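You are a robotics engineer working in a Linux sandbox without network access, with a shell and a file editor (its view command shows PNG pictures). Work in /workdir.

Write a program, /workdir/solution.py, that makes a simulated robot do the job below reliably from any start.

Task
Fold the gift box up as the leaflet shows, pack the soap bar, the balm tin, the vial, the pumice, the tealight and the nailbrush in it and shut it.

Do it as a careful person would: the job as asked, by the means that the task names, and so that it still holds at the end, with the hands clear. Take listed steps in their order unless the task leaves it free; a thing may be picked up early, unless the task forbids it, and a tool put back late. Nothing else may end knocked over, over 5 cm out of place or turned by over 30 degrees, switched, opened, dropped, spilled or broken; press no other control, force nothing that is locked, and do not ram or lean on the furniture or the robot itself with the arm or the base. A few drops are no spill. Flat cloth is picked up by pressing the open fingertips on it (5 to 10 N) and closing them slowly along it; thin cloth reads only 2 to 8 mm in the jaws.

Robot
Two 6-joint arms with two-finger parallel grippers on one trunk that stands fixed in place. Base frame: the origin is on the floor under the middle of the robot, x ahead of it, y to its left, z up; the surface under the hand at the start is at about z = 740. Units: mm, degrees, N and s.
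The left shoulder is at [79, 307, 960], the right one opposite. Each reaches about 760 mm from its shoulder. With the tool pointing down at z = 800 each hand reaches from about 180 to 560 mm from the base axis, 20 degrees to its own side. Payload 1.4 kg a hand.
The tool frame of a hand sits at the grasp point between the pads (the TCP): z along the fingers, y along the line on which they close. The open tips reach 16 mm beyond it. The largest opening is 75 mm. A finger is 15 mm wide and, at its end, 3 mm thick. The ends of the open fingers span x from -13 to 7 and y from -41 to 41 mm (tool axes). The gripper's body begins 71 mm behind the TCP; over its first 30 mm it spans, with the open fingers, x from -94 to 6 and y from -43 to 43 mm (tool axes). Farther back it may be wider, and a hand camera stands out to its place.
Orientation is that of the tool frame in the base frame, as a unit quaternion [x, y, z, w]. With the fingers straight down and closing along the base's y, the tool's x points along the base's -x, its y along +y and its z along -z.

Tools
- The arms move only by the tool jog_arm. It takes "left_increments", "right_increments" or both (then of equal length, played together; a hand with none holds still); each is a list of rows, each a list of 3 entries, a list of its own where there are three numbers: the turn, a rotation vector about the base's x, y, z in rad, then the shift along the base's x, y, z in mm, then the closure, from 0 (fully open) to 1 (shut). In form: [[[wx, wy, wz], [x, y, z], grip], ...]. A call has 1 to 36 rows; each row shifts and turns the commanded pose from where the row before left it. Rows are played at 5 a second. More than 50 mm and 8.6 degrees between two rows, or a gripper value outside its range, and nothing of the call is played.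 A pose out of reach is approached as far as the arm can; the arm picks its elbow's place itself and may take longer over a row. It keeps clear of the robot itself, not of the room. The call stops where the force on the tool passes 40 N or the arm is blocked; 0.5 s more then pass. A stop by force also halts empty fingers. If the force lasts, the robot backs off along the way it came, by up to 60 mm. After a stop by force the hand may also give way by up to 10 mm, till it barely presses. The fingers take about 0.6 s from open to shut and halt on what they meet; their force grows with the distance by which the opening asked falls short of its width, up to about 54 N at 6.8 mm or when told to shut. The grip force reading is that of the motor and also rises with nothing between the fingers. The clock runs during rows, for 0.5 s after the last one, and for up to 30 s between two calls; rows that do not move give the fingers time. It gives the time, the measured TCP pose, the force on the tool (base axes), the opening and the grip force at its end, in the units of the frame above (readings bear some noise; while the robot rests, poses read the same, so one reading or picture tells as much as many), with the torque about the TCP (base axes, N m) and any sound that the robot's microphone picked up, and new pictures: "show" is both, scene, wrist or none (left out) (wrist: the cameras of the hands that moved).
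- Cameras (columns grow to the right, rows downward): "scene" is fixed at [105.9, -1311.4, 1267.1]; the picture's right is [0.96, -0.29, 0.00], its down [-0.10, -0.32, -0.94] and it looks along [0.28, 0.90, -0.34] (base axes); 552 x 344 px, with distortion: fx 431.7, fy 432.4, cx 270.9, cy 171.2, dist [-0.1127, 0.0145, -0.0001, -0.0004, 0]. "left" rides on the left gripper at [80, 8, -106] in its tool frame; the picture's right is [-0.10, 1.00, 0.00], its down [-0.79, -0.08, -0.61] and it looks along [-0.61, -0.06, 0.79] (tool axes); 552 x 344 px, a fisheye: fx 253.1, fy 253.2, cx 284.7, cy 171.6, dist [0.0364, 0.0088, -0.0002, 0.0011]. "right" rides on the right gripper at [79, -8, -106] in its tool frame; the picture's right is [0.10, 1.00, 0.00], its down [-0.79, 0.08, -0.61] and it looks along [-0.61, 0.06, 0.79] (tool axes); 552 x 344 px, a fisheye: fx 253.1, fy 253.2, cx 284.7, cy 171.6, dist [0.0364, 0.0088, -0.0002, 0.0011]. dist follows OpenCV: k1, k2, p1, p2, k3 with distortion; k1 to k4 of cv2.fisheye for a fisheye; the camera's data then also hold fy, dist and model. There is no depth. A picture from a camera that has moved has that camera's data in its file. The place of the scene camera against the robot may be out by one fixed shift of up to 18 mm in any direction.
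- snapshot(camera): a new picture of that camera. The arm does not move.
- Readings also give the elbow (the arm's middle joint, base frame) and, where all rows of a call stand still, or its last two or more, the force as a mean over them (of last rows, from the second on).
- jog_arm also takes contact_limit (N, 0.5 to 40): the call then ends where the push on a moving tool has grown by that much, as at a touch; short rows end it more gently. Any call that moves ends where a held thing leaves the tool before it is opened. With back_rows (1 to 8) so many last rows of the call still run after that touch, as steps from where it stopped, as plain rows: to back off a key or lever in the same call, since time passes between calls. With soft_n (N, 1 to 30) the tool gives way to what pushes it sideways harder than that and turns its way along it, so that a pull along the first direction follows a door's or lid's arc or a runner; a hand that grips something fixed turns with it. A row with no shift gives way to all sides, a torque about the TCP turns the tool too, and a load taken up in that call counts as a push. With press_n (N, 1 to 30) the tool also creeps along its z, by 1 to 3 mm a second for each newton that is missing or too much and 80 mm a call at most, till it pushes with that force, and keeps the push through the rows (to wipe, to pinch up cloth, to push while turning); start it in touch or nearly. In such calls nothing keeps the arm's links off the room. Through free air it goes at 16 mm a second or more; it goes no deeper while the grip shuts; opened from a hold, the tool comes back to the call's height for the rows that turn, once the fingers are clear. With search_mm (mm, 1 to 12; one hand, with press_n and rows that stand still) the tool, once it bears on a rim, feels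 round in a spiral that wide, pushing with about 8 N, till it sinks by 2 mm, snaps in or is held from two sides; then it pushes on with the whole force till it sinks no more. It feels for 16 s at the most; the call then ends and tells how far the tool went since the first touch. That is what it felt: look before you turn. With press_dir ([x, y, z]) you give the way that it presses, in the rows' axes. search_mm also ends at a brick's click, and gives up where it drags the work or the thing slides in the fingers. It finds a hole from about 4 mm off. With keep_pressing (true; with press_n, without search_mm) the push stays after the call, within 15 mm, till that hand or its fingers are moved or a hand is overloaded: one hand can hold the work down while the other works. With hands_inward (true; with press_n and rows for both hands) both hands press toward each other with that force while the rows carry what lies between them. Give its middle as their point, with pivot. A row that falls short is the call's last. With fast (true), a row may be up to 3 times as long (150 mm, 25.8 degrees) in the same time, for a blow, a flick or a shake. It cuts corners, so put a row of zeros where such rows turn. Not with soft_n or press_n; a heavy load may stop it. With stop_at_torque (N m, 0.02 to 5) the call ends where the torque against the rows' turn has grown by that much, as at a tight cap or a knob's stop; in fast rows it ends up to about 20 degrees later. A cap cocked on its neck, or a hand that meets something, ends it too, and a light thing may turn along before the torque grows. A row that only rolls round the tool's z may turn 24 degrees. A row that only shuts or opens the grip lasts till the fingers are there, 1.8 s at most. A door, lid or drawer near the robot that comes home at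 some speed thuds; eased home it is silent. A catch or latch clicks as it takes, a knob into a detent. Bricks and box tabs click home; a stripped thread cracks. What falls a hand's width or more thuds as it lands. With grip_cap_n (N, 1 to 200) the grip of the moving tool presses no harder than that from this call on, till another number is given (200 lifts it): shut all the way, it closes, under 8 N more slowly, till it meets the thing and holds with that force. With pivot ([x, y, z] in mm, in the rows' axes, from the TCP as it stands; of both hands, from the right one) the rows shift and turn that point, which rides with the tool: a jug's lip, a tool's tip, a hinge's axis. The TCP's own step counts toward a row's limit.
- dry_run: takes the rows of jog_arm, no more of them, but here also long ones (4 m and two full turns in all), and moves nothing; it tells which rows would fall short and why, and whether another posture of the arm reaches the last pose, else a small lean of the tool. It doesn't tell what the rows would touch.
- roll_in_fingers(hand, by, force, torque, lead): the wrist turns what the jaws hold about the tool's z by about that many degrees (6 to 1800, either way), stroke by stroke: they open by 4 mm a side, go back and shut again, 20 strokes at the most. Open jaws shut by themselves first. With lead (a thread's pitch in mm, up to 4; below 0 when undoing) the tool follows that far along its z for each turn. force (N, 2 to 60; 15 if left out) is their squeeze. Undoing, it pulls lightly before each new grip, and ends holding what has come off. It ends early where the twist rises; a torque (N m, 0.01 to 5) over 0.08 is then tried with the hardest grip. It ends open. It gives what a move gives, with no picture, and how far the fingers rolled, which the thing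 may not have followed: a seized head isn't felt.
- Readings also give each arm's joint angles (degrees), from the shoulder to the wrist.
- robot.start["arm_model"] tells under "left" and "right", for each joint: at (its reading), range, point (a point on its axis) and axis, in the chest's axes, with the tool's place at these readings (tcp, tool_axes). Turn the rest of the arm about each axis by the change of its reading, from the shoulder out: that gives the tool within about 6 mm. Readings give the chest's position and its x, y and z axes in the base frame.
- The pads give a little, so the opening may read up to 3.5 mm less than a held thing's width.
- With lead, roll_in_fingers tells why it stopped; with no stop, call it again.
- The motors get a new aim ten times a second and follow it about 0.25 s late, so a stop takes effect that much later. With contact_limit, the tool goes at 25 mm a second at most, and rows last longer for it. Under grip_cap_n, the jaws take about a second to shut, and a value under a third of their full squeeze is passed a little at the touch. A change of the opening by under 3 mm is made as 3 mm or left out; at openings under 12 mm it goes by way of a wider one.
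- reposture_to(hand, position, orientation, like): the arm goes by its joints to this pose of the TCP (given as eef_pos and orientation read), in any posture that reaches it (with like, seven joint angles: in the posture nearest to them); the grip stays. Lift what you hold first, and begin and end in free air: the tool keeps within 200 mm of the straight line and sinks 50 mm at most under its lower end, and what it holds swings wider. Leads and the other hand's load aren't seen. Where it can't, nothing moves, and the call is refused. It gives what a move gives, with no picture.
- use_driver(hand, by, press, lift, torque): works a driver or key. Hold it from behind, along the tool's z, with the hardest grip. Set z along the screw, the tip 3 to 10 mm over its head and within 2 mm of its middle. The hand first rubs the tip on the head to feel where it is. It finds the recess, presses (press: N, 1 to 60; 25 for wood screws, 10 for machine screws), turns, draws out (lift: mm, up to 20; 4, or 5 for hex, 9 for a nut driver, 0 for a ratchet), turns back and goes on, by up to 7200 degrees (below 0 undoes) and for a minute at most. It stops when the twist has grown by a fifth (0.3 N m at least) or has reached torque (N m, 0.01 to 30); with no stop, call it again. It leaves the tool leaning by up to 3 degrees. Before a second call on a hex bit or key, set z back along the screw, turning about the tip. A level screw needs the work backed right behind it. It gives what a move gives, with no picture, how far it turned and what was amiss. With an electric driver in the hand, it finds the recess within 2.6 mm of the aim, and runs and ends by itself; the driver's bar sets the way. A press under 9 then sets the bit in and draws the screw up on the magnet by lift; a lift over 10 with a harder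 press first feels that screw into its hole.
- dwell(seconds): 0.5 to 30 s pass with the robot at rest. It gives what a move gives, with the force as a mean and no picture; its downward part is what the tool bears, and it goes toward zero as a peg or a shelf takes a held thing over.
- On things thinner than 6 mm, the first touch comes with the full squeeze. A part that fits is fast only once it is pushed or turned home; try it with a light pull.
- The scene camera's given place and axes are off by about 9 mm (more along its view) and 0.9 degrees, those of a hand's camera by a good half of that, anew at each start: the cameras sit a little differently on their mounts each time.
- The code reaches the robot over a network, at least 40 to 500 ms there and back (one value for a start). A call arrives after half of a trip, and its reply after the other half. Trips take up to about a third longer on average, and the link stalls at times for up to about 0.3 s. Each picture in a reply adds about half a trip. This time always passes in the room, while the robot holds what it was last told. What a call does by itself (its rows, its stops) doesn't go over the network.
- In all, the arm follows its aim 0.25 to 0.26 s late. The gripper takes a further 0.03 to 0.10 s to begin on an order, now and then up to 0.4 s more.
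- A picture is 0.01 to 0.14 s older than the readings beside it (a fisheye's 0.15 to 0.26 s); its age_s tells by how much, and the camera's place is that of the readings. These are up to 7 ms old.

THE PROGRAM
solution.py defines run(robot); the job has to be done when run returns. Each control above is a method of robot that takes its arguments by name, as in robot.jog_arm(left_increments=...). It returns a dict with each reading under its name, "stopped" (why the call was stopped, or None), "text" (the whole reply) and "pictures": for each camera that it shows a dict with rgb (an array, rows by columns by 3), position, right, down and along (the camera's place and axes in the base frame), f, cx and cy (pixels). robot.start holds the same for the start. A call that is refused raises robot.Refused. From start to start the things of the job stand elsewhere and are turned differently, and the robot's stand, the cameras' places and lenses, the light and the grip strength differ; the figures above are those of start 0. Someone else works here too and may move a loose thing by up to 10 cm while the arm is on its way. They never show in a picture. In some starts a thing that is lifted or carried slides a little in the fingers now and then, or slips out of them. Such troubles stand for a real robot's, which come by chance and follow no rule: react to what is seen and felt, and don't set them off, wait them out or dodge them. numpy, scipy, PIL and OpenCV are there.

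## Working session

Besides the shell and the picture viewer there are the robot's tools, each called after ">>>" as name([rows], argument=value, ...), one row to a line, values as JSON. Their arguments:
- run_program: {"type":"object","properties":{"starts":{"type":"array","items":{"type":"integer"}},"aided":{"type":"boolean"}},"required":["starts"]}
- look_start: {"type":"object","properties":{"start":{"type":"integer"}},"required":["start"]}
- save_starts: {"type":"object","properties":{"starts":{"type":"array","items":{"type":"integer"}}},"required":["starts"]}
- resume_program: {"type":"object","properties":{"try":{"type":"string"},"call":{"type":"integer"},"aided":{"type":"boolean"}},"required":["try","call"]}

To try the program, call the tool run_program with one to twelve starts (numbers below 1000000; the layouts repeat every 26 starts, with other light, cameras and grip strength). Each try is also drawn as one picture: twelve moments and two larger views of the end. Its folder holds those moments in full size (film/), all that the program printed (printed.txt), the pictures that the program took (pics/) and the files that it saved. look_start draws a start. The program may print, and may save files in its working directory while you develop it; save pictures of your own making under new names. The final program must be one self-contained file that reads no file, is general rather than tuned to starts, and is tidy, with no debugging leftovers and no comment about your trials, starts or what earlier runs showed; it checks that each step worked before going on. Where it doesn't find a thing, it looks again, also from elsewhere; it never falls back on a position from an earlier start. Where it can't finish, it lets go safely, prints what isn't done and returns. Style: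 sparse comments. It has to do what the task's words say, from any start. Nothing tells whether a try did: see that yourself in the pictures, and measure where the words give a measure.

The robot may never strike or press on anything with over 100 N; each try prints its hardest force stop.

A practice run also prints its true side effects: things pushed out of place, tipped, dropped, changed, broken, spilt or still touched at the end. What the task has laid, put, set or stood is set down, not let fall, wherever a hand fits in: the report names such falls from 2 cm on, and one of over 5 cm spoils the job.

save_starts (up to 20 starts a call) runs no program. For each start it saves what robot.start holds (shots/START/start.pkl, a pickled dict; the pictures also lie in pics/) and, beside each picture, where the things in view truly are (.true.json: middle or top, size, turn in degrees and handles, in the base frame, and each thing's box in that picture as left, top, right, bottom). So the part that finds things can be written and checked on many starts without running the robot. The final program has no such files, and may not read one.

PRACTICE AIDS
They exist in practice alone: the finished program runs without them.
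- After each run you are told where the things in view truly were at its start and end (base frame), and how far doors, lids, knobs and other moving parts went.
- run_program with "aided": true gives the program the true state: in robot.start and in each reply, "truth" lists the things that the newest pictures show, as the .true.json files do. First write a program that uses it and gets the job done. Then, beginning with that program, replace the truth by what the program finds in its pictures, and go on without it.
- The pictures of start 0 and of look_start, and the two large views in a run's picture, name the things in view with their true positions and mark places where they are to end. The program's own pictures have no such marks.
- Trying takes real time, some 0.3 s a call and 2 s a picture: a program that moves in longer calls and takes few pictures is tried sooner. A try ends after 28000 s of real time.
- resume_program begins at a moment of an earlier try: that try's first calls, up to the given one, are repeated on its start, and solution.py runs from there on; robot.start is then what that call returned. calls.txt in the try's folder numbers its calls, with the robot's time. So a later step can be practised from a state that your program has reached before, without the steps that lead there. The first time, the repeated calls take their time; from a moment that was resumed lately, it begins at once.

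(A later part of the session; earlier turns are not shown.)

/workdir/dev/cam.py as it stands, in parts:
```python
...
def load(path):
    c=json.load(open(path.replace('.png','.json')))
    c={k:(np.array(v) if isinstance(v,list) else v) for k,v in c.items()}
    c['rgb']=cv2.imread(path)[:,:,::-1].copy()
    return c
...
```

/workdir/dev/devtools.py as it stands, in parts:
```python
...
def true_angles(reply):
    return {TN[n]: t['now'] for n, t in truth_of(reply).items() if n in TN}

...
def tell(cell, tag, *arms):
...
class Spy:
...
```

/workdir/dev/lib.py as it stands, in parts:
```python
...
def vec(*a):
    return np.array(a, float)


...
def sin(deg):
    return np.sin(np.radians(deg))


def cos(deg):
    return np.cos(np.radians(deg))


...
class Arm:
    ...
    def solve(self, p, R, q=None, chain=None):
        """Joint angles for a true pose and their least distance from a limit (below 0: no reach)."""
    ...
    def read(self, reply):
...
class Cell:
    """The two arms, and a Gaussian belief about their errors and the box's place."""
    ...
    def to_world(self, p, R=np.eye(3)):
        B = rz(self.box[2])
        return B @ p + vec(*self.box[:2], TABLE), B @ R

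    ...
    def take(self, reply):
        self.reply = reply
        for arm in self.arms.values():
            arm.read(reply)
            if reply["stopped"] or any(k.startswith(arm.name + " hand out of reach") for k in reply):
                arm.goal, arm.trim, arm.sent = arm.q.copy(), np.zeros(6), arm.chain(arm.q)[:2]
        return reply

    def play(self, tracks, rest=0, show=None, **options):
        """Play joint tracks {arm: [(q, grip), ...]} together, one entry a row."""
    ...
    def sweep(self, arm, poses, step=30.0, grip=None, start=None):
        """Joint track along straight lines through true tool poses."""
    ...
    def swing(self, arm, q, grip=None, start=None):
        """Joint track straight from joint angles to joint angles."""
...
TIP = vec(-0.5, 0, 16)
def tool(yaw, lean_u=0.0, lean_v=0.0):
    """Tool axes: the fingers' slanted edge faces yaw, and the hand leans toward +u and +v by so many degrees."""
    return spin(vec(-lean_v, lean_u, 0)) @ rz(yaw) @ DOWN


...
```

```bash
cd /workdir; cat dev/build.py dev/devtools.py dev/e1.py dev/mont.py; cat runs/009_start1/printed.txt | tail -60
```

```text
import sys,glob
parts=sorted(glob.glob('/workdir/src/[a-y]_*.py'))
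s=''.join(open(p).read() for p in parts)
open('/workdir/dev/lib.py','w').write(s)
if len(sys.argv)>1: s+='\n\n'+open('/workdir/dev/devtools.py').read()+'\n\n'+open(sys.argv[1]).read()
else: s+=open('/workdir/src/z_run.py').read()
open('/workdir/solution.py','w').write(s)
import pickle, os, time
np.set_printoptions(precision=1, suppress=True, linewidth=170)

def truth_of(reply):
    return {t['name'].replace('gift box ', ''): t for t in reply.get('truth', [])}

TN = {'front wall':'front','wall top':'top','inner wall':'inner','back wall':'back','lid':'lid','lid flap':'flap','left side':'sideL','right side':'sideR',
      'left front ear':'fearL','right front ear':'fearR','left back ear':'bearL','right back ear':'bearR','left lid wing':'wingL','right lid wing':'wingR'}

def true_angles(reply):
    return {TN[n]: t['now'] for n, t in truth_of(reply).items() if n in TN}

def true_box(reply):
    b = truth_of(reply).get('gift box')
    return vec(*b['centre'][:2], b['yaw'] + 90) if b else None

def tell(cell, tag, *arms):
    r = cell.reply; b = truth_of(r).get('gift box')
    s = f"{tag} t{r.get('time',0):.0f}"
    for a in arms:
        p, R = cell.to_box(*a.pose()); g, Rg = cell.to_box(*a.true_chain(a.goal)[:2])
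        s += f" {a.name[0]} tip{p+R@[0,0,16]} lag{p-g} F{rz(-cell.box[2])@a.force}"
    if b: s += f" box{true_box(r)-cell.box}" + (f" z{b['centre'][2]} tilt{b['tilt']}" if b['tilt'] else '')
    s += ' ' + ' '.join(f'{n}={v:.0f}' for n, v in true_angles(r).items() if abs(v) > 0.6)
    if r.get('stopped'): s += ' STOP ' + str(r['stopped'])
    for k in r:
        if 'reach' in k or 'sound' in k or 'hear' in k or 'microph' in k: s += f' [{k}: {r[k]}]'
    print(s, flush=True)

def overlay(pic, eye, axes, angles, found=None, S=2):
    im = cv2.resize(pic.rgb[:, :, ::-1].astype(np.uint8), None, fx=S, fy=S, interpolation=cv2.INTER_CUBIC)
    fr = fold_frames(angles); P = rim_points(fr, RIM)[0]
    d = np.linalg.norm(P - eye, axis=1); vis = hits(fr, eye, unit(P - eye)).min(0) > d - 4
    X = (P - eye) @ axes
    for u, v in pic.pixels(X)[vis & (X[:, 2] > 5)]: cv2.circle(im, (int((u + .5) * S), int((v + .5) * S)), 1, (0, 140, 0), -1)
    for u, v in ([] if found is None else found): cv2.circle(im, (int((u + .5) * S), int((v + .5) * S)), 1, (0, 0, 255), -1)
    return im

class Spy:
    def __init__(s, robot): s.robot = robot; s.start = robot.start; s.Refused = robot.Refused; s.n = 0; s.log = []
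    def __getattr__(s, k):
        f = getattr(s.robot, k)
        def g(**kw):
            r = f(**kw); s.n += 1
            s.log.append((k, kw, {a: b for a, b in r.items() if a not in ('text', 'pictures')}))
            return r
        return g

def dump(cell, name):
    d = {k: v for k, v in cell.__dict__.items() if k not in ('robot',)}
    n = getattr(cell.robot, 'n', 0) + getattr(cell, 'base_calls', 0)
    d['base_calls'] = n
    def plain(o): return {k: v for k, v in o.__dict__.items()}
    d['arms'] = {h: plain(a) for h, a in cell.arms.items()}; d.pop('left'); d.pop('right')
    d['reply'] = {k: v for k, v in cell.reply.items() if k != 'pictures'}
    keep = {}
    for k, v in d.items():
        try: pickle.dumps(v); keep[k] = v
        except Exception as e: pass
    pickle.dump(keep, open(name + '.state', 'wb')); print('CHECKPOINT', name, 'call', n)

def restore(robot, path, cls=None):
    d = pickle.load(open(path, 'rb')); cell = (cls or Cell).__new__(cls or Cell); arms = {}
    for h, a in d['arms'].items(): arms[h] = Arm.__new__(Arm); arms[h].__dict__.update(a)
    cell.__dict__.update(d); cell.arms = arms; cell.left, cell.right = arms['left'], arms['right']; cell.robot = robot
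    if robot is not None: cell.reply = robot.start
    return cell
def setup(robot):
    cell = Cell(Spy(robot))
    cell.box, cell.left.errors, cell.right.errors, cell.cover = pickle.load(open('/workdir/dev/cal1.pkl', 'rb'))
    return cell
def P(cell, p, R, pt=TIP):
    return cell.to_world(vec(*p) - R @ pt, R)
def run(robot):
    c = setup(robot); L, R = c.left, c.right
    RL = tool(-20, 0, 15); RR = tool(0, 0, -20)
    c.play({L: c.swing(L, L.solve(*P(c, (0, 25, 60), RL))[0], 1), R: c.swing(R, R.solve(*P(c, (0, -168, 60), RR))[0], 1)}, rest=1); tell(c, 'above', L, R)
    c.play({L: c.sweep(L, [P(c, (0, 25, 12), RL)], 15), R: c.sweep(R, [P(c, (0, -168, 10), RR)], 15)}, rest=1, show='both'); tell(c, 'low', L, R)
    c.settle(L, R); tell(c, 'settled', L, R)
    c.play({L: c.sweep(L, [P(c, (0, 25, -12), RL)], 5), R: c.sweep(R, [P(c, (0, -168, -2), RR)], 3)}, rest=1); tell(c, 'down', L, R)
    for v in (-162, -158, -155, -152):
        c.play({R: c.sweep(R, [P(c, (0, v, -1), RR)], 2)}, rest=1); tell(c, f'in {v}', R)
    r = 45.6
    for a in (4, 8, 14, 22, 32, 45, 60):
        c.play({R: c.sweep(R, [P(c, (0, -106.4 - r * cos(a), -1 + r * sin(a)), RR)], 3)}, rest=1, show='wrist' if a in (14, 45) else None); tell(c, f'arc {a}', R)
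    for a, r in ((70, 42), (80, 40), (90, 38)):
        c.play({R: c.sweep(R, [P(c, (0, -106.4 - r * cos(a), -1 + r * sin(a)), RR)], 3)}, rest=1); tell(c, f'arc {a}', R)
    for v, w in ((-160, 30), (-90, 35), (-150, 35), (-80, 30), (-150, 35), (-73, 22), (-150, 35)):
        c.play({R: c.sweep(R, [P(c, (0, v, w), RR)], 6)}, rest=1, show='both' if v == -73 else None); tell(c, f'to {v} {w}', R)
    c.take(c.robot.dwell(seconds=10)); tell(c, 'dwell', L)
    c.play({R: c.sweep(R, [P(c, (-30, -150, 100), RR)], 20)}, rest=2, show='both')
    pickle.dump(c.robot.log, open('log.pkl', 'wb'))
import sys,cv2,numpy as np
def mont(files,out,cols=2,scale=1.0):
    ims=[cv2.imread(f) for f in files]
    h,w=ims[0].shape[:2]
    o=[]
    for f,im in zip(files,ims):
        im=cv2.resize(im,(int(w*scale),int(h*scale)),interpolation=cv2.INTER_CUBIC if scale>1 else cv2.INTER_AREA)
        cv2.putText(im,f.split('/')[-1][:-4],(3,14),0,0.45,(0,0,0),3);cv2.putText(im,f.split('/')[-1][:-4],(3,14),0,0.45,(0,255,255),1)
        o.append(im)
    while len(o)%cols: o.append(np.zeros_like(o[0]))
    cv2.imwrite(out,np.vstack([np.hstack(o[i:i+cols]) for i in range(0,len(o),cols)]))
if __name__=='__main__':
    mont(sys.argv[4:],sys.argv[1],int(sys.argv[2]),float(sys.argv[3]))
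above t4 l tip[-0.8 25.6 60.2] lag[-0.4  0.5  0.3] F[-1.7  1.  -0.1] r tip[  -1.1 -167.3   60. ] lag[-0.5  0.8  0. ] F[-0.1 -0.3 -0.3] box[-3.7 -1.7 -0.3] 
low t5 l tip[-2.1 25.1 10.9] lag[-1.6 -0.  -1.1] F[-0.   0.4  2.3] r tip[  -1.3 -167.7   10.6] lag[-0.8  0.3  0.6] F[ 0.5 -0.3  0.1] box[-3.7 -1.7 -0.3] 
settled t8 l tip[-0.6 25.2 11.6] lag[-0.1 -0.  -0.4] F[-3.5  2.  -0.2] r tip[   0.4 -167.4    9. ] lag[ 0.9  0.6 -1. ] F[-1.9 -0.5  0.7] box[-3.7 -1.7 -0.3] 
down t10 l tip[ 1.8 23.2  2.3] lag[ 2.2 -1.9 14.3] F[-1.5  1.5  6.2] r tip[   1.3 -167.3    0.2] lag[1.7 0.7 2.2] F[ 0.7 -0.7  2.8] box[-3.7 -1.7 -0.3] 
in -162 t11 r tip[  -0.  -163.1    0.5] lag[ 0.5 -1.   1.5] F[-1.7 -1.4  1.3] box[-3.7 -1.7 -0.3] 
in -158 t12 r tip[   0.7 -160.1    0.5] lag[ 1.2 -2.1  1.5] F[-0.9 -0.9  1.2] box[-3.7 -1.7 -0.3] 
in -155 t14 r tip[   1.1 -158.1    0.2] lag[ 1.6 -3.1  1.2] F[-0.7 -2.4  2.8] box[-3.7 -1.7 -0.3] 
in -152 t15 r tip[   1.  -158.     0.3] lag[ 1.4 -6.   1.3] F[-1.9 -3.5  3.1] box[-3.7 -1.7 -0.3] 
arc 4 t16 r tip[   0.1 -157.9    0.7] lag[ 0.6 -5.8 -1.4] F[ 0.9 -2.7 -0.1] box[-3.7 -1.7 -0.3] 
arc 8 t17 r tip[  -1.7 -155.6    3.2] lag[-1.1 -3.7 -2.1] F[ 0.  -0.2 -0.3] box[-3.7 -1.7 -0.3] 
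arc 14 t18 r tip[  -0.1 -154.7    8.8] lag[ 0.5 -3.8 -1.2] F[ 0.3  0.7 -3.6] box[-3.7 -1.7 -0.3] 
arc 22 t20 r tip[   1.4 -151.6   14.5] lag[ 1.8 -2.7 -1.5] F[ 0.9 -1.1 -2.4] box[-3.7 -1.7 -0.3] 
arc 32 t21 r tip[   1.2 -147.2   21.7] lag[ 1.7 -2.  -1.4] F[ 0.6 -0.3 -0.3] box[-3.7 -1.7 -0.3] 
arc 45 t23 r tip[   0.4 -141.6   29.1] lag[ 0.8 -2.7 -2.1] F[ 0.2 -0.5 -1.3] box[-3.7 -1.7 -0.3] 
arc 60 t24 r tip[   0.6 -132.4   36.8] lag[ 1.1 -3.  -1.6] F[-0.8 -0.4 -1. ] box[-3.7 -1.7 -0.3] 
arc 70 t26 r tip[   0.3 -123.    38.4] lag[ 0.7 -2.2 -0. ] F[-0.2  0.5 -0.8] box[-3.7 -1.7 -0.3] 
arc 80 t27 r tip[   1.4 -115.4   38.4] lag[ 1.9 -2.  -0. ] F[-0.9 -0.   0.9] box[-3.7 -1.7 -0.3] 
arc 90 t28 r tip[   1.2 -107.1   36.1] lag[ 1.7 -0.6 -0.8] F[-1.5 -0.2  0. ] box[-3.7 -1.7 -0.3] 
to -160 30 t31 r tip[  -0.6 -159.4   30.5] lag[0.  0.7 0.5] F[ 0.7  0.8 -0.1] box[-3.7 -1.7 -0.3] 
to -90 35 t34 r tip[  0.6 -88.5  35.7] lag[1.2 1.3 0.6] F[-1.3  0.1  0. ] box[-3.7 -1.7 -0.3] 
to -150 35 t37 r tip[  -0.9 -149.1   33.8] lag[-0.3  1.  -1.2] F[ 2.9 -0.3 -0.9] box[-3.7 -1.7 -0.3] 
to -80 30 t40 r tip[  0.4 -78.4  31.4] lag[1.1 1.4 1.3] F[-1.8 -0.9  0.1] box[-3.7 -1.7 -0.3] 
to -150 35 t44 r tip[  -0.4 -149.7   33.8] lag[ 0.2  0.3 -1.2] F[ 0.5  0.6 -2.4] box[-3.7 -1.7 -0.3] 
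to -73 22 t47 r tip[  0.2 -71.6  22.7] lag[0.8 1.2 0.6] F[-1.9 -1.3  0.8] box[-3.7 -1.7 -0.3] 
to -150 35 t51 r tip[  -0.5 -149.3   34.7] lag[ 0.1  0.7 -0.3] F[ 0.8  0.4 -1.4] box[-3.7 -1.7 -0.3] 
dwell t61 l tip[ 1.3 22.3  2.2] lag[ 1.8 -2.7 14.2] F[-1.2  1.3  6.8] box[-3.7 -1.7 -0.3] 
```

View /workdir/start0/pics/000_scene.png

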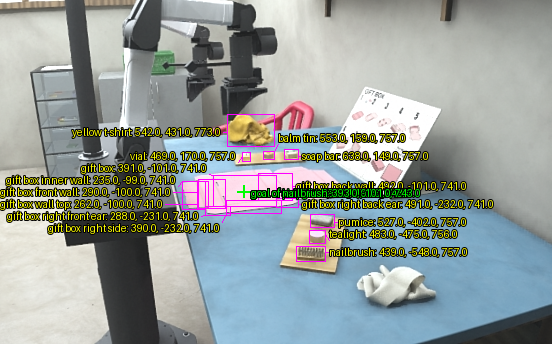

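```bash
cd /workdir; ls runs/009_start1 runs/009_start1/pics runs/009_start1/film; python dev/mont.py tmp/m.png 2 1.3 runs/009_start1/pics/*.png | head; python - <<'E'
import json
d=json.load(open('/workdir/shots/1/pics/000_scene.true.json')) if False else None
import glob
print(glob.glob('/workdir/shots/1/*')+glob.glob('/workdir/shots/1/pics/*'))
E
```

```text
runs/009_start1:
calls.txt
film
film.png
log.pkl
pics
printed.txt
solution.py

runs/009_start1/film:
00_0s.png
01_5s.png
02_11s.png
03_17s.png
04_23s.png
05_28s.png
06_34s.png
07_40s.png
08_47s.png
09_61s.png
10_63s.png
11_63s.png

runs/009_start1/pics:
000_left.json
000_left.png
000_right.json
000_right.png
000_scene.json
000_scene.png
002_left.json
002_left.png
002_right.json
002_right.png
002_scene.json
002_scene.png
015_right.json
015_right.png
018_right.json
018_right.png
032_right.json
032_right.png
032_scene.json
032_scene.png
036_right.json
036_right.png
036_scene.json
036_scene.png
['/workdir/shots/1/start.pkl', '/workdir/shots/1/pics', '/workdir/shots/1/pics/000_scene.png', '/workdir/shots/1/pics/000_left.json', '/workdir/shots/1/pics/000_left.png', '/workdir/shots/1/pics/000_scene.json', '/workdir/shots/1/pics/000_scene.true.json', '/workdir/shots/1/pics/000_right.true.json', '/workdir/shots/1/pics/000_right.png', '/workdir/shots/1/pics/000_left.true.json', '/workdir/shots/1/pics/000_right.json']
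```

View /workdir/tmp/m.png

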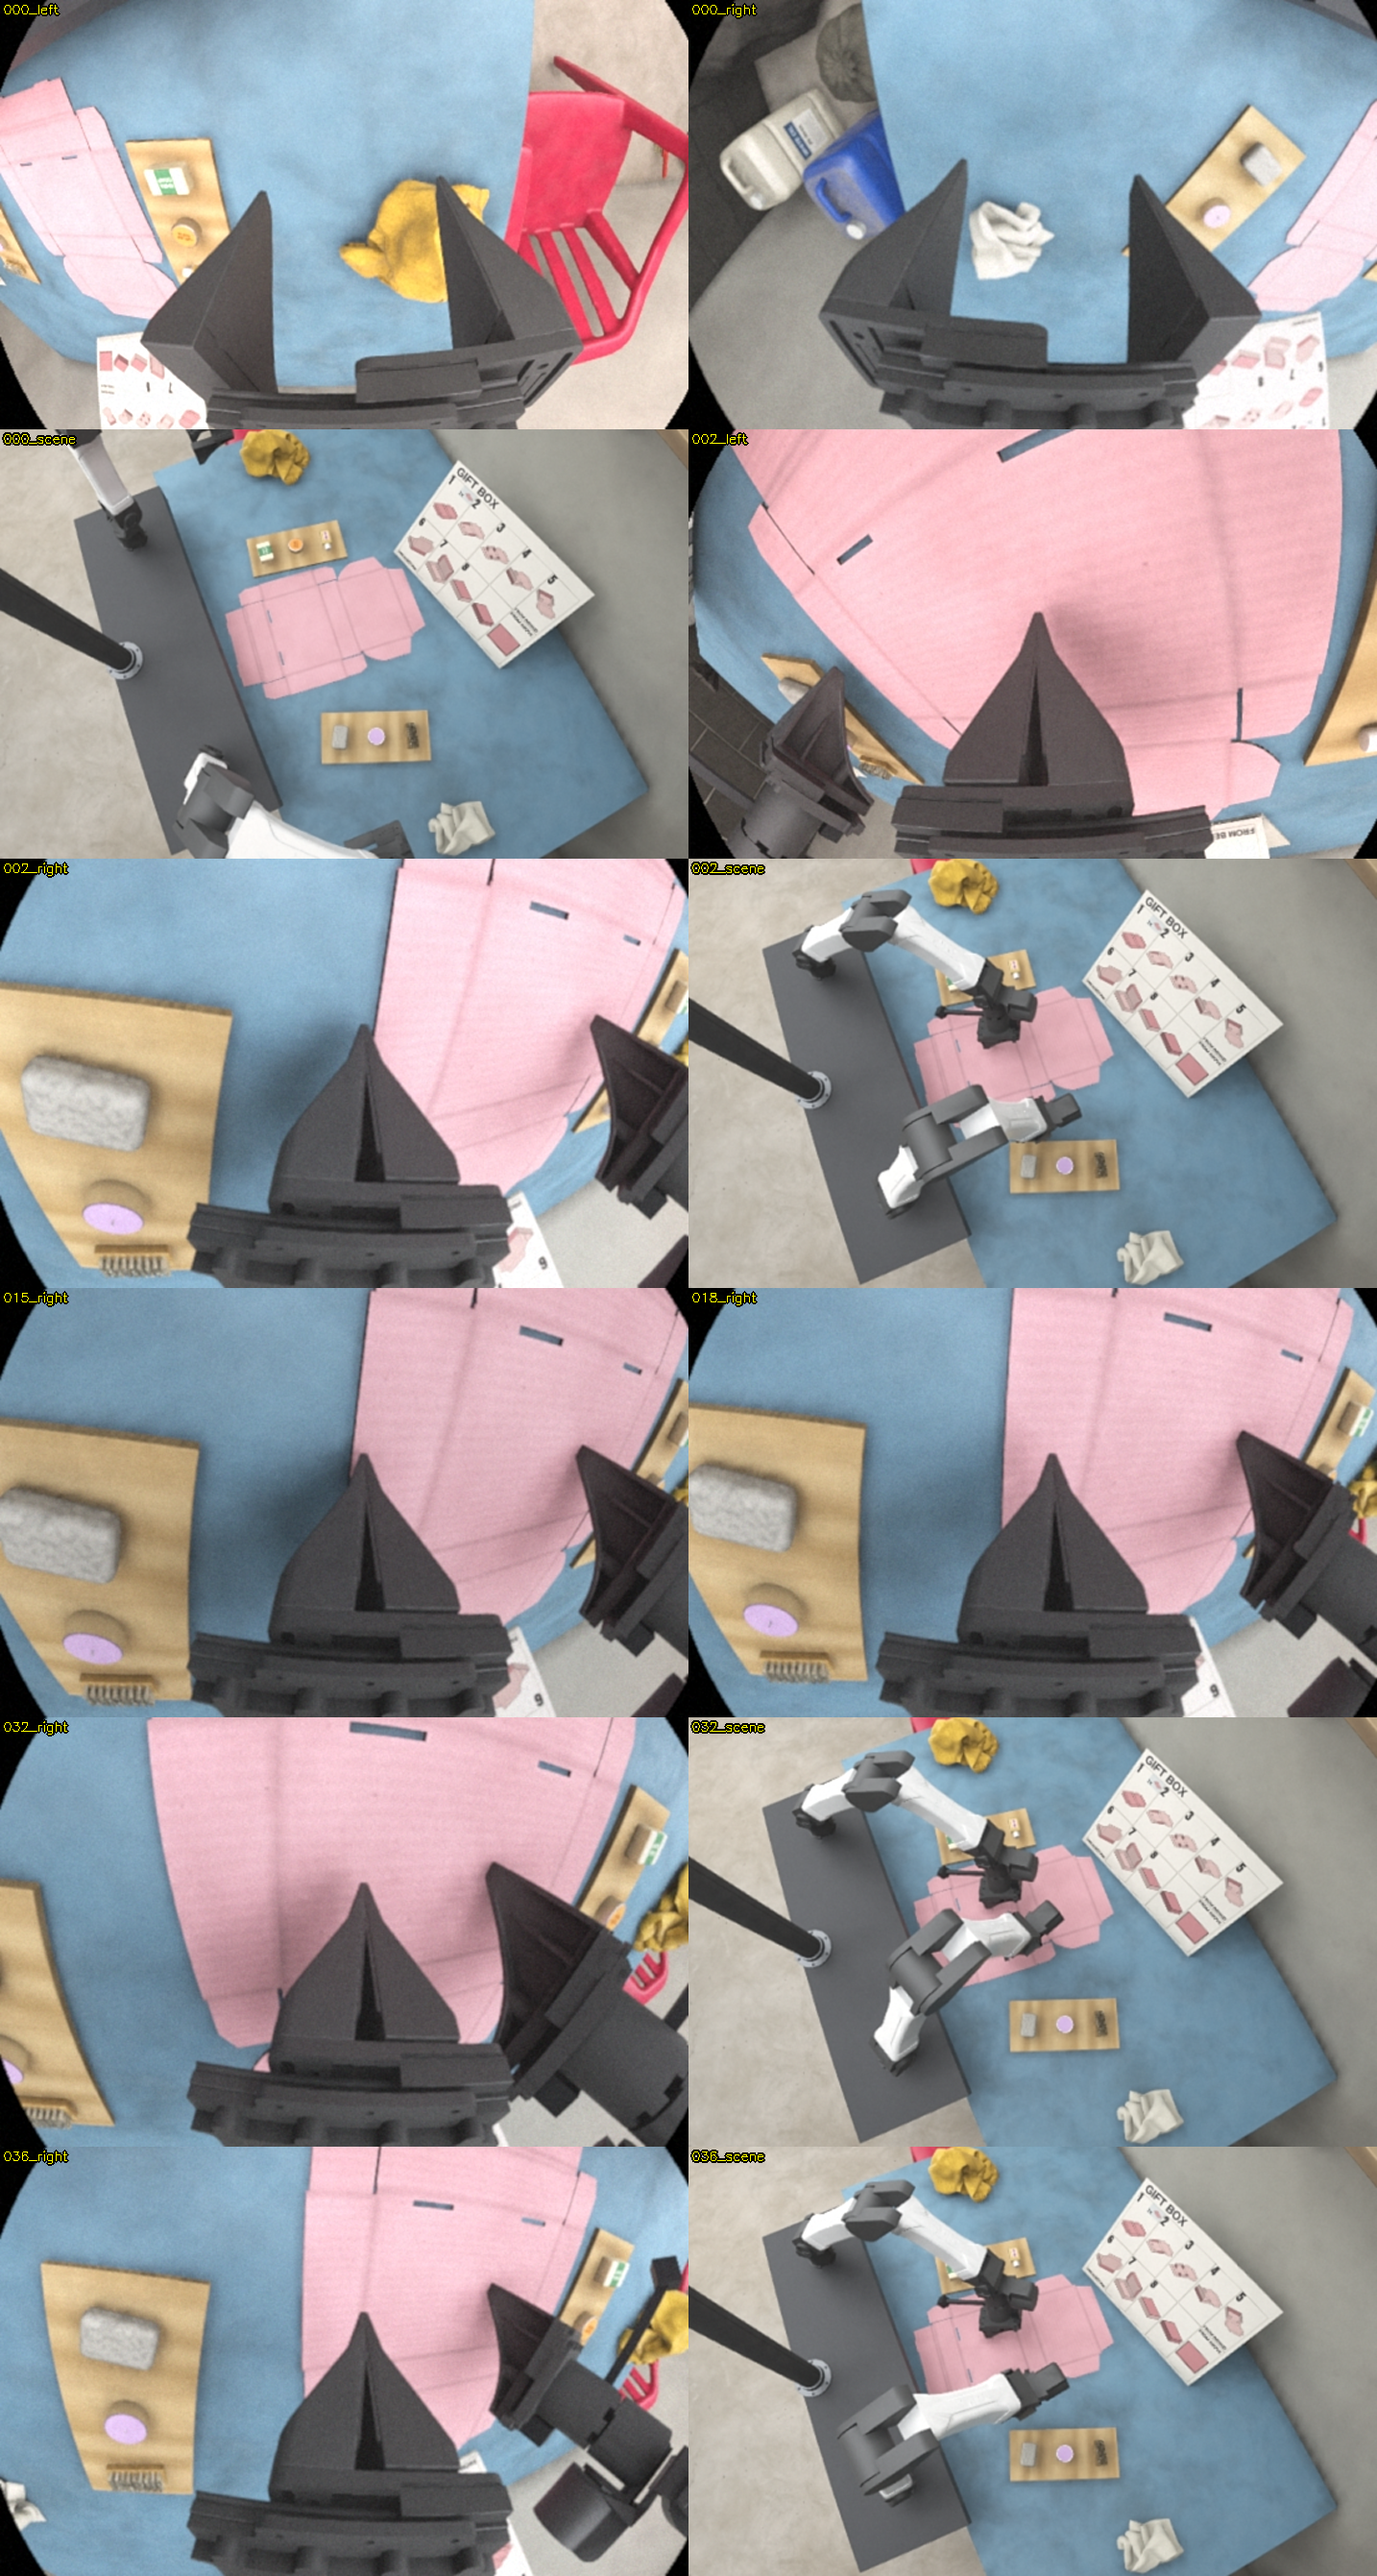

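```bash
cd /workdir; python - <<'E'
import json
d=json.load(open('/workdir/shots/1/pics/000_scene.true.json'))
for t in (d if isinstance(d,list) else d.get('things',d)): print(t)
E
```

```text
{'name': 'gift box', 'centre': [362.0, -56.0, 741.0], 'size': [213.0, 153.0, 3.0], 'yaw': -97.0, 'tilt': 0, 'foot_top_z': [740.0, 743.0], 'box': [211, 125, 275, 198]}
{'name': 'soap bar', 'centre': [357.0, 182.0, 757.0], 'size': [55.0, 36.0, 19.0], 'yaw': -96.0, 'tilt': 0, 'foot_top_z': [748.0, 767.0], 'box': [205, 90, 220, 108]}
{'name': 'gift box inside', 'top': [364.0, -56.0, 743.0], 'size': [186.0, 116.0], 'yaw': -97.0}
{'name': 'balm tin', 'centre': [440.0, 167.0, 757.0], 'size': [41.0, 41.0, 18.0], 'yaw': -110.0, 'tilt': 0, 'foot_top_z': [748.0, 766.0], 'box': [231, 87, 243, 100]}
{'name': 'vial', 'centre': [524.0, 151.0, 757.0], 'size': [61.0, 30.0, 18.0], 'yaw': -103.0, 'tilt': 0, 'foot_top_z': [748.0, 766.0], 'box': [256, 80, 266, 97]}
{'name': 'pumice', 'centre': [339.0, -346.0, 757.0], 'size': [56.0, 36.0, 19.0], 'yaw': 59.0, 'tilt': 0, 'foot_top_z': [748.0, 767.0], 'box': [266, 236, 279, 257]}
{'name': 'tealight', 'centre': [418.0, -379.0, 756.0], 'size': [38.0, 38.0, 16.0], 'yaw': 67.0, 'tilt': 0, 'foot_top_z': [748.0, 764.0], 'box': [295, 239, 308, 253]}
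{'name': 'nailbrush', 'centre': [496.0, -413.0, 757.0], 'size': [62.0, 28.0, 19.0], 'yaw': 73.0, 'tilt': 0, 'foot_top_z': [748.0, 767.0], 'box': [324, 234, 337, 256]}
{'name': 'yellow t-shirt', 'centre': [492.0, 481.0, 773.0], 'corners': [[498.0, 368.0, 749.0], [599.0, 448.0, 742.0], [516.0, 581.0, 748.0], [404.0, 495.0, 787.0]], 'top_z': 854.0, 'own_corners': [[507.0, 525.0, 741.0], [512.0, 470.0, 741.0], [511.0, 382.0, 741.0], [441.0, 526.0, 741.0]], 'lies_open': 0.19, 'neck': [490.0, 451.0, 797.0], 'box': [192, -1, 249, 45]}
{'name': 'muslin', 'centre': [504.0, -653.0, 754.0], 'corners': [[574.0, -698.0, 751.0], [579.0, -621.0, 741.0], [449.0, -607.0, 741.0], [434.0, -672.0, 753.0]], 'top_z': 789.0, 'own_corners': [[494.0, -583.0, 741.0], [440.0, -628.0, 741.0], [534.0, -691.0, 767.0], [579.0, -621.0, 741.0]], 'lies_open': 0.22, 'box': [343, 298, 398, 342]}
{'name': 'brush board', 'centre': [418.0, -379.0, 744.0], 'size': [120.0, 260.0, 8.0], 'yaw': 67.0, 'tilt': 0, 'foot_top_z': [740.0, 748.0], 'box': [257, 225, 346, 268]}
{'name': 'soap board', 'centre': [440.0, 167.0, 744.0], 'size': [120.0, 260.0, 8.0], 'yaw': -100.0, 'tilt': 0, 'foot_top_z': [740.0, 748.0], 'box': [197, 73, 278, 119]}
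{'name': 'gift box left front ear', 'centre': [276.0, 86.0, 741.0], 'handles': [[252.0, 79.0, 741.0]], 'moves': 'turns', 'axis': [0.12, 0.99, 0.0], 'pivot': [305.0, 83.0, 741.0], 'now': -0.0, 'shut_open': [90.0, 0.0], 'box': [191, 125, 212, 142]}
{'name': 'gift box left side', 'centre': [378.0, 74.0, 741.0], 'moves': 'turns', 'axis': [0.99, -0.12, 0.0], 'pivot': [375.0, 50.0, 741.0], 'now': 0.0, 'shut_open': [90.0, 0.0], 'box': [208, 113, 254, 138]}
```

```bash
cd /workdir; cat > dev/e2.py <<'E'
def setup(robot):
    cell = Cell(Spy(robot))
    cell.box, cell.left.errors, cell.right.errors, cell.cover = pickle.load(open('/workdir/dev/cal1.pkl', 'rb'))
    return cell
def P(cell, p, R, pt=TIP):
    return cell.to_world(vec(*p) - R @ pt, R)
def run(robot):
    c = setup(robot); L, R = c.left, c.right
    RL = tool(-20, 0, 25); RR = tool(0, 0, -8); pt = vec(-0.5, -37.5, 16)
    c.play({L: c.swing(L, L.solve(*P(c, (0, 30, 60), RL))[0], 1), R: c.swing(R, R.solve(*P(c, (0, -166, 60), RR, pt))[0], 0)}, rest=1); tell(c, 'above', L, R)
    c.play({L: c.sweep(L, [P(c, (0, 30, 12), RL)], 15), R: c.sweep(R, [P(c, (0, -166, 10), RR, pt)], 15)}, rest=1)
    c.play({L: c.sweep(L, [P(c, (0, 30, -18), RL)], 5), R: c.sweep(R, [P(c, (0, -166, -2), RR, pt)], 3)}, rest=1); tell(c, 'down', L, R)
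    for v in (-156, -150, -145):
        c.play({R: c.sweep(R, [P(c, (0, v, -1), RR, pt)], 2)}, rest=1); tell(c, f'in {v}', R)
    r = 39
    for a in (4, 8, 14, 22, 32, 45, 60):
        c.play({R: c.sweep(R, [P(c, (0, -106.4 - r * cos(a), -1 + r * sin(a)), RR, pt)], 3)}, rest=1, show='both' if a in (22,) else None); tell(c, f'arc {a}', R)
    for v, w in ((-150, 30), (-110, 30), (-150, 35), (-100, 30), (-150, 35), (-90, 30), (-150, 35)):
        c.play({R: c.sweep(R, [P(c, (0, v, w), RR, pt)], 6)}, rest=1, show='both' if v == -90 else None); tell(c, f'to {v} {w}', R)
    c.take(c.robot.dwell(seconds=10)); tell(c, 'dwell', L)
    for t in c.reply['truth']: print(t['name'], t.get('handles'), t.get('pivot'), t.get('shut_open'))
E
python dev/build.py dev/e2.py
```

```text
(no output)
```

>>> run_program(starts=[1], aided=true)

```text
start 1: the program ran to its end; ended at 49 s after 21 calls; force stops 0; side effects: gift box is still touched; picture: runs/010_start1/film.png
truly, at the start (base frame, mm): gift box middle [362.0, -56.0, 741.0], turned -97.0 degrees; soap bar middle [357.0, 182.0, 757.0], turned -96.0 degrees; gift box inside top [364.0, -56.0, 743.0], turned -97.0 degrees; balm tin middle [440.0, 167.0, 757.0], turned -110.0 degrees; vial middle [524.0, 151.0, 757.0], turned -103.0 degrees; pumice middle [339.0, -346.0, 757.0], turned 59.0 degrees; tealight middle [418.0, -379.0, 756.0], turned 67.0 degrees; nailbrush middle [496.0, -413.0, 757.0], turned 73.0 degrees; yellow t-shirt middle [492.0, 481.0, 773.0], its own corners (two of the hem, then the upper outer ends) [[507.0, 525.0, 741.0], [512.0, 470.0, 741.0], [511.0, 382.0, 741.0], [441.0, 526.0, 741.0]], the middle of its top edge [490.0, 451.0, 797.0], 19% lying open; muslin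 middle [504.0, -653.0, 754.0], its own corners [[494.0, -583.0, 741.0], [440.0, -628.0, 741.0], [534.0, -691.0, 767.0], [579.0, -621.0, 741.0]], 22% lying open; brush board middle [418.0, -379.0, 744.0], turned 67.0 degrees; soap board middle [440.0, 167.0, 744.0], turned -100.0 degrees; gift box left front ear middle [276.0, 86.0, 741.0], turned to -0.0 degrees (shut 90.0, open 0.0); gift box left side middle [378.0, 74.0, 741.0], turned to 0.0 degrees (shut 90.0, open 0.0)
truly, at the end (base frame, mm): gift box middle [363.0, -57.0, 741.0], turned -97.0 degrees; soap bar middle [357.0, 182.0, 757.0], turned -96.0 degrees; gift box inside top [364.0, -57.0, 743.0], turned -97.0 degrees; balm tin middle [440.0, 167.0, 757.0], turned -110.0 degrees; vial middle [524.0, 151.0, 757.0], turned -103.0 degrees; pumice middle [339.0, -346.0, 757.0], turned 59.0 degrees; tealight middle [418.0, -379.0, 756.0], turned 67.0 degrees; nailbrush middle [496.0, -413.0, 757.0], turned 73.0 degrees; gift box right side middle [347.0, -187.0, 742.0], turned to 0.7 degrees (shut 90.0, open 0.0); gift box left side middle [378.0, 73.0, 741.0], turned to 0.0 degrees (shut 90.0, open 0.0); gift box front wall middle [262.0, -45.0, 741.0], turned to 0.0 degrees (shut 90.0, open 0.0); gift box back wall middle [463.0, -69.0, 741.0], turned to 0.0 degrees (shut 90.0, open 0.0); gift box right front ear middle [246.0, -175.0, 742.0], turned to -0.0 degrees (shut 90.0, open 0.0); gift box right back ear middle [447.0, -199.0, 742.0], turned to 0.0 degrees (shut 90.0, open 0.0); gift box wall top middle [234.0, -42.0, 742.0], turned to -0.0 degrees (shut 90.0, open 0.0); gift box left front ear middle [276.0, 85.0, 742.0], turned to 0.0 degrees (shut 90.0, open 0.0)
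truly, parts that move: gift box left front ear turns from 90 (shut) to 0 (open) degrees: -0 at the start, -0 to -0 on the way, 0 at the end; gift box left side turns from 90 (shut) to 0 (open) degrees: 0 at the start, 0 to 0 on the way, 0 at the end; gift box right side turns from 90 (shut) to 0 (open) degrees: 0 at the start, 0 to 2.3 on the way, 0.7 at the end; gift box right front ear turns from 90 (shut) to 0 (open) degrees: -0 at the start, -0 to -0 on the way, -0 at the end; gift box front wall turns from 90 (shut) to 0 (open) degrees: -0 at the start, -0 to -0 on the way, 0 at the end; gift box back wall turns from 90 (shut) to 0 (open) degrees: -0 at the start, -0 to -0 on the way, 0 at the end; gift box right back ear turns from 90 (shut) to 0 (open) degrees: 0 at the start, 0 to 0 on the way, 0 at the end; gift box wall top turns from 90 (shut) to 0 (open) degrees: -0 at the start, -0 to -0 on the way, -0 at the end
 t11 r tip[  -2.5 -118.6    4.5] lag[-1.9 -5.5  0.3] F[-1.3 -2.9 -0.1] box[-3.7 -1.7 -0.3] 
in -145 t12 r tip[  -2.4 -118.2    3.9] lag[-1.7 -9.9 -0.2] F[-1.  -3.8  1.5] box[-3.7 -1.7 -0.3] 
arc 4 t13 r tip[  -2.3 -118.2    4.4] lag[-1.6 -9.5 -2.5] F[-0.6 -3.6 -0.1] box[-3.7 -1.7 -0.3] sideR=1
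arc 8 t14 r tip[  -2.5 -118.4    5.5] lag[-1.8 -9.9 -4.1] F[ 1.7 -2.2 -2. ] box[-3.7 -1.7 -0.3] sideR=2
arc 14 t15 r tip[  -4.1 -115.6    9. ] lag[-3.4 -8.  -4.5] F[ 1.4  0.2 -0.5] box[-3.7 -1.7 -0.3] sideR=1
arc 22 t16 r tip[   1.2 -109.9   16.7] lag[ 1.6 -4.2 -2.1] F[-0.   0.2 -1.9] box[-3.7 -1.7 -0.3] sideR=1
arc 32 t18 r tip[   0.7 -106.2   22.8] lag[ 1.1 -3.7 -2.1] F[ 0.1 -0.3 -1.3] box[-2.7 -1.7 -0.3] sideR=1
arc 45 t19 r tip[   1.4 -100.6   30. ] lag[ 1.8 -3.5 -1.8] F[-1.8 -0.7  0.2] box[-2.7 -1.7 -0.3] sideR=1
arc 60 t21 r tip[  1.7 -92.4  36.1] lag[ 2.  -3.4 -1.9] F[ 0.6 -1.1 -1. ] box[-2.7 -1.7 -0.3] sideR=1
to -150 30 t22 r tip[  -0.4 -115.4   33.6] lag[ 0.  -2.3 -1.6] F[ 0.8  1.3 -1.3] box[-2.7 -1.7 -0.3] sideR=1
to -110 30 t25 r tip[  1.6 -74.8  35. ] lag[ 2.  -1.9 -0.2] F[-1.2 -0.2  1.1] box[-2.7 -2.7 -0.3] sideR=1
to -150 35 t27 r tip[  -0.9 -112.7   38.3] lag[-0.5  0.2 -1.9] F[ 1.1  0.3 -0.4] box[-2.7 -2.7 -0.3] sideR=1
to -100 30 t29 r tip[  0.3 -63.4  35.1] lag[ 0.8 -0.5 -0.1] F[-0.1 -0.7  1.6] box[-2.7 -2.7 -0.3] sideR=1
to -150 35 t32 r tip[  -2.8 -112.8   38.7] lag[-2.2  0.2 -1.5] F[1.  0.2 0.3] box[-2.7 -2.7 -0.3] sideR=1
to -90 30 t35 r tip[ -1.  -52.9  35.2] lag[-0.5 -0.  -0. ] F[-0.4 -0.2  0.1] box[-2.7 -2.7 -0.3] sideR=1
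to -150 35 t38 r tip[  -0.6 -113.5   37.7] lag[-0.2 -0.6 -2.5] F[1.2 0.9 0. ] box[-2.7 -2.7 -0.3] sideR=1
dwell t48 l tip[-3.  28.4  2.5] lag[-2.3 -1.4 20.4] F[-2.   3.4  9.7] box[-2.7 -2.7 -0.3] sideR=1
gift box None None None
soap bar None None None
gift box inside None None None
balm tin None None None
vial None None None
pumice None None None
tealight None None None
nailbrush None None None
gift box right side None [350.0, -163.0, 741.0] [90.0, 0.0]
gift box left side None [375.0, 49.0, 741.0] [90.0, 0.0]
gift box front wall None [287.0, -48.0, 741.0] [90.0, 0.0]
gift box back wall None [439.0, -66.0, 741.0] [90.0, 0.0]
gift box right front ear [[224.0, -168.0, 742.0]] [275.0, -179.0, 742.0] [90.0, 0.0]
gift box right back ear [[469.0, -197.0, 742.0]] [420.0, -196.0, 742.0] [90.0, 0.0]
gift box wall top None [238.0, -42.0, 742.0] [90.0, 0.0]
gift box left front ear [[252.0, 78.0, 742.0]] [305.0, 82.0, 742.0] [90.0, 0.0]
```

```bash
cd /workdir; python - <<'E'
s=open('dev/devtools.py').read()
s=s.replace('''def tell(cell, tag, *arms):''','''def tell(cell, tag, *arms, pt=vec(0, 0, 16)):''').replace("tip{p+R@[0,0,16]}","tip{p+R@pt}").replace("f'{n}={v:.0f}'","f'{n}={v:.1f}'").replace("abs(v) > 0.6","abs(v) > 0.25")
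open('dev/devtools.py','w').write(s)
E
cat > dev/e2.py <<'E'
def setup(robot):
    cell = Cell(Spy(robot))
    cell.box, cell.left.errors, cell.right.errors, cell.cover = pickle.load(open('/workdir/dev/cal1.pkl', 'rb'))
    return cell
def P(cell, p, R, pt=TIP):
    return cell.to_world(vec(*p) - R @ pt, R)
def run(robot):
    c = setup(robot); L, R = c.left, c.right
    RL = tool(-20, 0, 25); RR = tool(0, 0, -10); pt = vec(-0.5, -37.5, 16)
    c.play({L: c.swing(L, L.solve(*P(c, (0, 20, 60), RL))[0], 1), R: c.swing(R, R.solve(*P(c, (0, -166, 60), RR, pt))[0], 0)}, rest=1)
    c.play({L: c.sweep(L, [P(c, (0, 20, 12), RL)], 15), R: c.sweep(R, [P(c, (0, -166, 10), RR, pt)], 15)}, rest=1)
    c.play({L: c.sweep(L, [P(c, (0, 20, -30), RL)], 5)}, rest=1); tell(c, 'down', L)
    for lag in (18, 28):
        c.play({R: c.sweep(R, [P(c, (0, -166, -2), RR, pt), P(c, (0, -155.8 + lag, -2), RR, pt)], 4)}, rest=1); tell(c, f'in {lag}', L, R, pt=pt)
        for w in (2, 5, 8, 11, 14, 18, 22):
            c.play({R: c.sweep(R, [P(c, (0, -155.8 + lag, w), RR, pt)], 3)}, rest=1); tell(c, f' up {w}', R, pt=pt)
        c.play({R: c.sweep(R, [P(c, (0, -168, 16), RR, pt)], 6)}, rest=1); tell(c, f'off', R, pt=pt)
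        if true_angles(c.reply)['sideR'] > 5: break
    RR = tool(0, 0, -30)
    c.play({R: c.sweep(R, [P(c, (0, -166, 12), RR, pt), P(c, (0, -164, 0), RR, pt)], 5)}, rest=1); tell(c, f'down', R, pt=pt)
    for v, w in ((-150, 0), (-145, 5), (-138, 12), (-130, 20), (-120, 26), (-108, 30), (-130, 30), (-95, 30), (-130, 30), (-85, 25), (-130, 30)):
        c.play({R: c.sweep(R, [P(c, (0, v, w), RR, pt)], 6)}, rest=1, show='both' if v == -85 else None); tell(c, f'to {v} {w}', R, pt=pt)
    c.take(c.robot.dwell(seconds=10)); tell(c, 'dwell', L)
E
python dev/build.py dev/e2.py
```

```text
(no output)
```

>>> run_program(starts=[1], aided=true)

```text
start 1: the program ran to its end; ended at 66 s after 34 calls; force stops 0; side effects: gift box is still touched; picture: runs/011_start1/film.png
truly, at the start (base frame, mm): gift box middle [362.0, -56.0, 741.0], turned -97.0 degrees; soap bar middle [357.0, 182.0, 757.0], turned -96.0 degrees; gift box inside top [364.0, -56.0, 743.0], turned -97.0 degrees; balm tin middle [440.0, 167.0, 757.0], turned -110.0 degrees; vial middle [524.0, 151.0, 757.0], turned -103.0 degrees; pumice middle [339.0, -346.0, 757.0], turned 59.0 degrees; tealight middle [418.0, -379.0, 756.0], turned 67.0 degrees; nailbrush middle [496.0, -413.0, 757.0], turned 73.0 degrees; yellow t-shirt middle [492.0, 481.0, 773.0], its own corners (two of the hem, then the upper outer ends) [[507.0, 525.0, 741.0], [512.0, 470.0, 741.0], [511.0, 382.0, 741.0], [441.0, 526.0, 741.0]], the middle of its top edge [490.0, 451.0, 797.0], 19% lying open; muslin middle [504.0, -653.0, 754.0], its own corners [[494.0, -583.0, 741.0], [440.0, -628.0, 741.0], [534.0, -691.0, 767.0], [579.0, -621.0, 741.0]], 22% lying open; brush board middle [418.0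, -379.0, 744.0], turned 67.0 degrees; soap board middle [440.0, 167.0, 744.0], turned -100.0 degrees; gift box left front ear middle [276.0, 86.0, 741.0], turned to -0.0 degrees (shut 90.0, open 0.0); gift box left side middle [378.0, 74.0, 741.0], turned to 0.0 degrees (shut 90.0, open 0.0)
truly, at the end (base frame, mm): gift box middle [363.0, -59.0, 741.0], turned -97.0 degrees; soap bar middle [357.0, 182.0, 757.0], turned -96.0 degrees; gift box inside top [365.0, -59.0, 743.0], turned -97.0 degrees; balm tin middle [440.0, 167.0, 757.0], turned -110.0 degrees; vial middle [524.0, 151.0, 757.0], turned -103.0 degrees; pumice middle [339.0, -346.0, 757.0], turned 59.0 degrees; tealight middle [418.0, -379.0, 756.0], turned 67.0 degrees; nailbrush middle [496.0, -413.0, 757.0], turned 73.0 degrees; gift box right side middle [348.0, -189.0, 742.0], turned to 0.4 degrees (shut 90.0, open 0.0); gift box front wall middle [263.0, -47.0, 741.0], turned to 0.0 degrees (shut 90.0, open 0.0); gift box left side middle [378.0, 71.0, 742.0], turned to 0.0 degrees (shut 90.0, open 0.0); gift box back wall middle [464.0, -71.0, 741.0], turned to 0.0 degrees (shut 90.0, open 0.0); gift box right front ear middle [246.0, -177.0, 742.0], turned to 0.0 degrees (shut 90.0, open 0.0); gift box right back ear middle [448.0, -201.0, 742.0], turned to 0.1 degrees (shut 90.0, open 0.0); gift box wall top middle [235.0, -44.0, 742.0], turned to -0.0 degrees (shut 90.0, open 0.0); gift box left front ear middle [277.0, 83.0, 742.0], turned to -0.0 degrees (shut 90.0, open 0.0)
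truly, parts that move: gift box left front ear turns from 90 (shut) to 0 (open) degrees: -0 at the start, -0 to -0 on the way, -0 at the end; gift box left side turns from 90 (shut) to 0 (open) degrees: 0 at the start, 0 to 0 on the way, 0 at the end; gift box right side turns from 90 (shut) to 0 (open) degrees: 0 at the start, 0 to 8.1 on the way, 0.4 at the end; gift box front wall turns from 90 (shut) to 0 (open) degrees: -0 at the start, -0 to -0 on the way, 0 at the end; gift box right front ear turns from 90 (shut) to 0 (open) degrees: -0 at the start, -0 to -0 on the way, 0 at the end; gift box back wall turns from 90 (shut) to 0 (open) degrees: -0 at the start, -0 to -0 on the way, 0 at the end; gift box right back ear turns from 90 (shut) to 0 (open) degrees: 0 at the start, 0 to 0.1 on the way, 0.1 at the end; gift box wall top turns from 90 (shut) to 0 (open) degrees: -0 at the start, -0 to -0 on the way, -0 at the end
0.3] sideR=0.5
off t21 r tip[  -0.7 -168.4   15.2] lag[-0.5 -0.3 -1. ] F[ 1.6  1.5 -1.2] box[-2.7 -3.7 -0.3] sideR=0.5
in 28 t25 l tip[-14.  -14.4  17.9] lag[-1.4 -2.5 31.4] F[-2.7  6.1 14.4] r tip[  -1.1 -156.2   -0.3] lag[ -1.2 -26.2  -2. ] F[-0.  -7.5  0.9] box[-2.7 -3.7 -0.3] 
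 up 2 t26 r tip[  -1.1 -156.1    1. ] lag[ -1.3 -26.1  -4.8] F[ 1.6 -4.9 -1.9] box[-2.7 -3.7 -0.3] sideR=1.8
 up 5 t27 r tip[  -1.1 -156.     2. ] lag[ -1.2 -26.   -6.7] F[ 1.1 -5.3 -2.4] box[-2.7 -3.7 -0.3] sideR=3.1
 up 8 t28 r tip[  -1.1 -155.9    4.3] lag[ -1.3 -26.   -7.5] F[ 3.3 -4.  -1. ] box[-2.7 -3.7 -0.3] sideR=5.7
 up 11 t30 r tip[  -1.  -155.8    6.5] lag[ -1.2 -25.9  -8.2] F[ 1.9 -5.6 -2.8] box[-2.7 -3.7 -0.3] sideR=8.1
 up 14 t31 r tip[  -6.2 -137.6   12.5] lag[-6.2 -9.  -2.8] F[-0.  -0.8 -1.2] box[-2.7 -3.7 -0.3] 
 up 18 t32 r tip[   0.4 -132.8   17.5] lag[ 0.1 -4.5 -1.3] F[-0.8 -0.5 -0.9] box[-2.7 -3.7 -0.3] 
 up 22 t33 r tip[   2.1 -130.9   20.6] lag[ 1.9 -2.7 -2.1] F[ 0.7  0.8 -1.1] box[-2.7 -3.7 -0.3] 
off t35 r tip[  -0.8 -168.1   15.4] lag[-0.7 -0.  -0.7] F[-2.2  0.4  0.4] box[-2.7 -3.7 -0.3] 
down t37 r tip[  -0.7 -162.9    1. ] lag[-0.7  1.2  0.9] F[-0.6 -0.4  1.9] box[-2.7 -3.7 -0.3] 
to -150 0 t39 r tip[  -1.2 -158.1    1.2] lag[-0.6 -7.2  0.4] F[-1.7 -2.6  4.1] box[-2.7 -3.7 -0.3] 
to -145 5 t40 r tip[  -0.9 -157.6    1.3] lag[ -0.7 -11.1  -4.9] F[ 0.6 -3.1 -0.1] box[-2.7 -3.7 -0.3] 
to -138 12 t41 r tip[  -1.1 -157.4    4.2] lag[ -0.9 -17.2  -9.6] F[-0.6 -4.7 -1.6] box[-2.7 -3.7 -0.3] sideR=3.4
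to -130 20 t42 r tip[  -0.4 -135.6   17.8] lag[-0.3 -4.5 -3.1] F[ 2.1  0.4 -2.5] box[-2.7 -3.7 -0.3] sideR=0.4
to -120 26 t44 r tip[  -0.6 -124.    22.5] lag[-0.5 -3.3 -4.1] F[-0.3 -0.8 -1.1] box[-2.7 -3.7 -0.3] sideR=0.4
to -108 30 t45 r tip[   0.  -110.5   27.4] lag[ 0.1 -2.  -3. ] F[ 0.  -0.4 -0.2] box[-2.7 -3.7 -0.3] sideR=0.4
to -130 30 t46 r tip[  -1.1 -129.2   28.7] lag[-0.8  0.9 -1.3] F[ 1.3  0.4 -1.1] box[-2.7 -4.7 -0.3] sideR=0.4
to -95 30 t48 r tip[  1.2 -93.7  30. ] lag[1.3 1.1 0.2] F[-0.7 -0.6  1.1] box[-2.7 -4.7 -0.3] sideR=0.4
to -130 30 t50 r tip[  -0.7 -129.7   28.9] lag[-0.6  0.4 -1.2] F[ 0.7  0.9 -1.1] box[-2.7 -4.7 -0.3] sideR=0.4
to -85 25 t53 r tip[ -0.  -83.3  24.3] lag[-0.1  1.6 -0.6] F[-1.8 -0.3 -0.2] box[-2.7 -4.7 -0.3] sideR=0.4
to -130 30 t55 r tip[  -1.  -129.9   28.3] lag[-0.7  0.1 -1.8] F[ 1.3  0.3 -0.7] box[-2.7 -4.7 -0.3] sideR=0.4
dwell t66 l tip[-2.  16.2  1.4] lag[-1.2 -3.4 31.2] F[-2.1  5.3 14.1] box[-2.7 -4.7 -0.3] sideR=0.4
```

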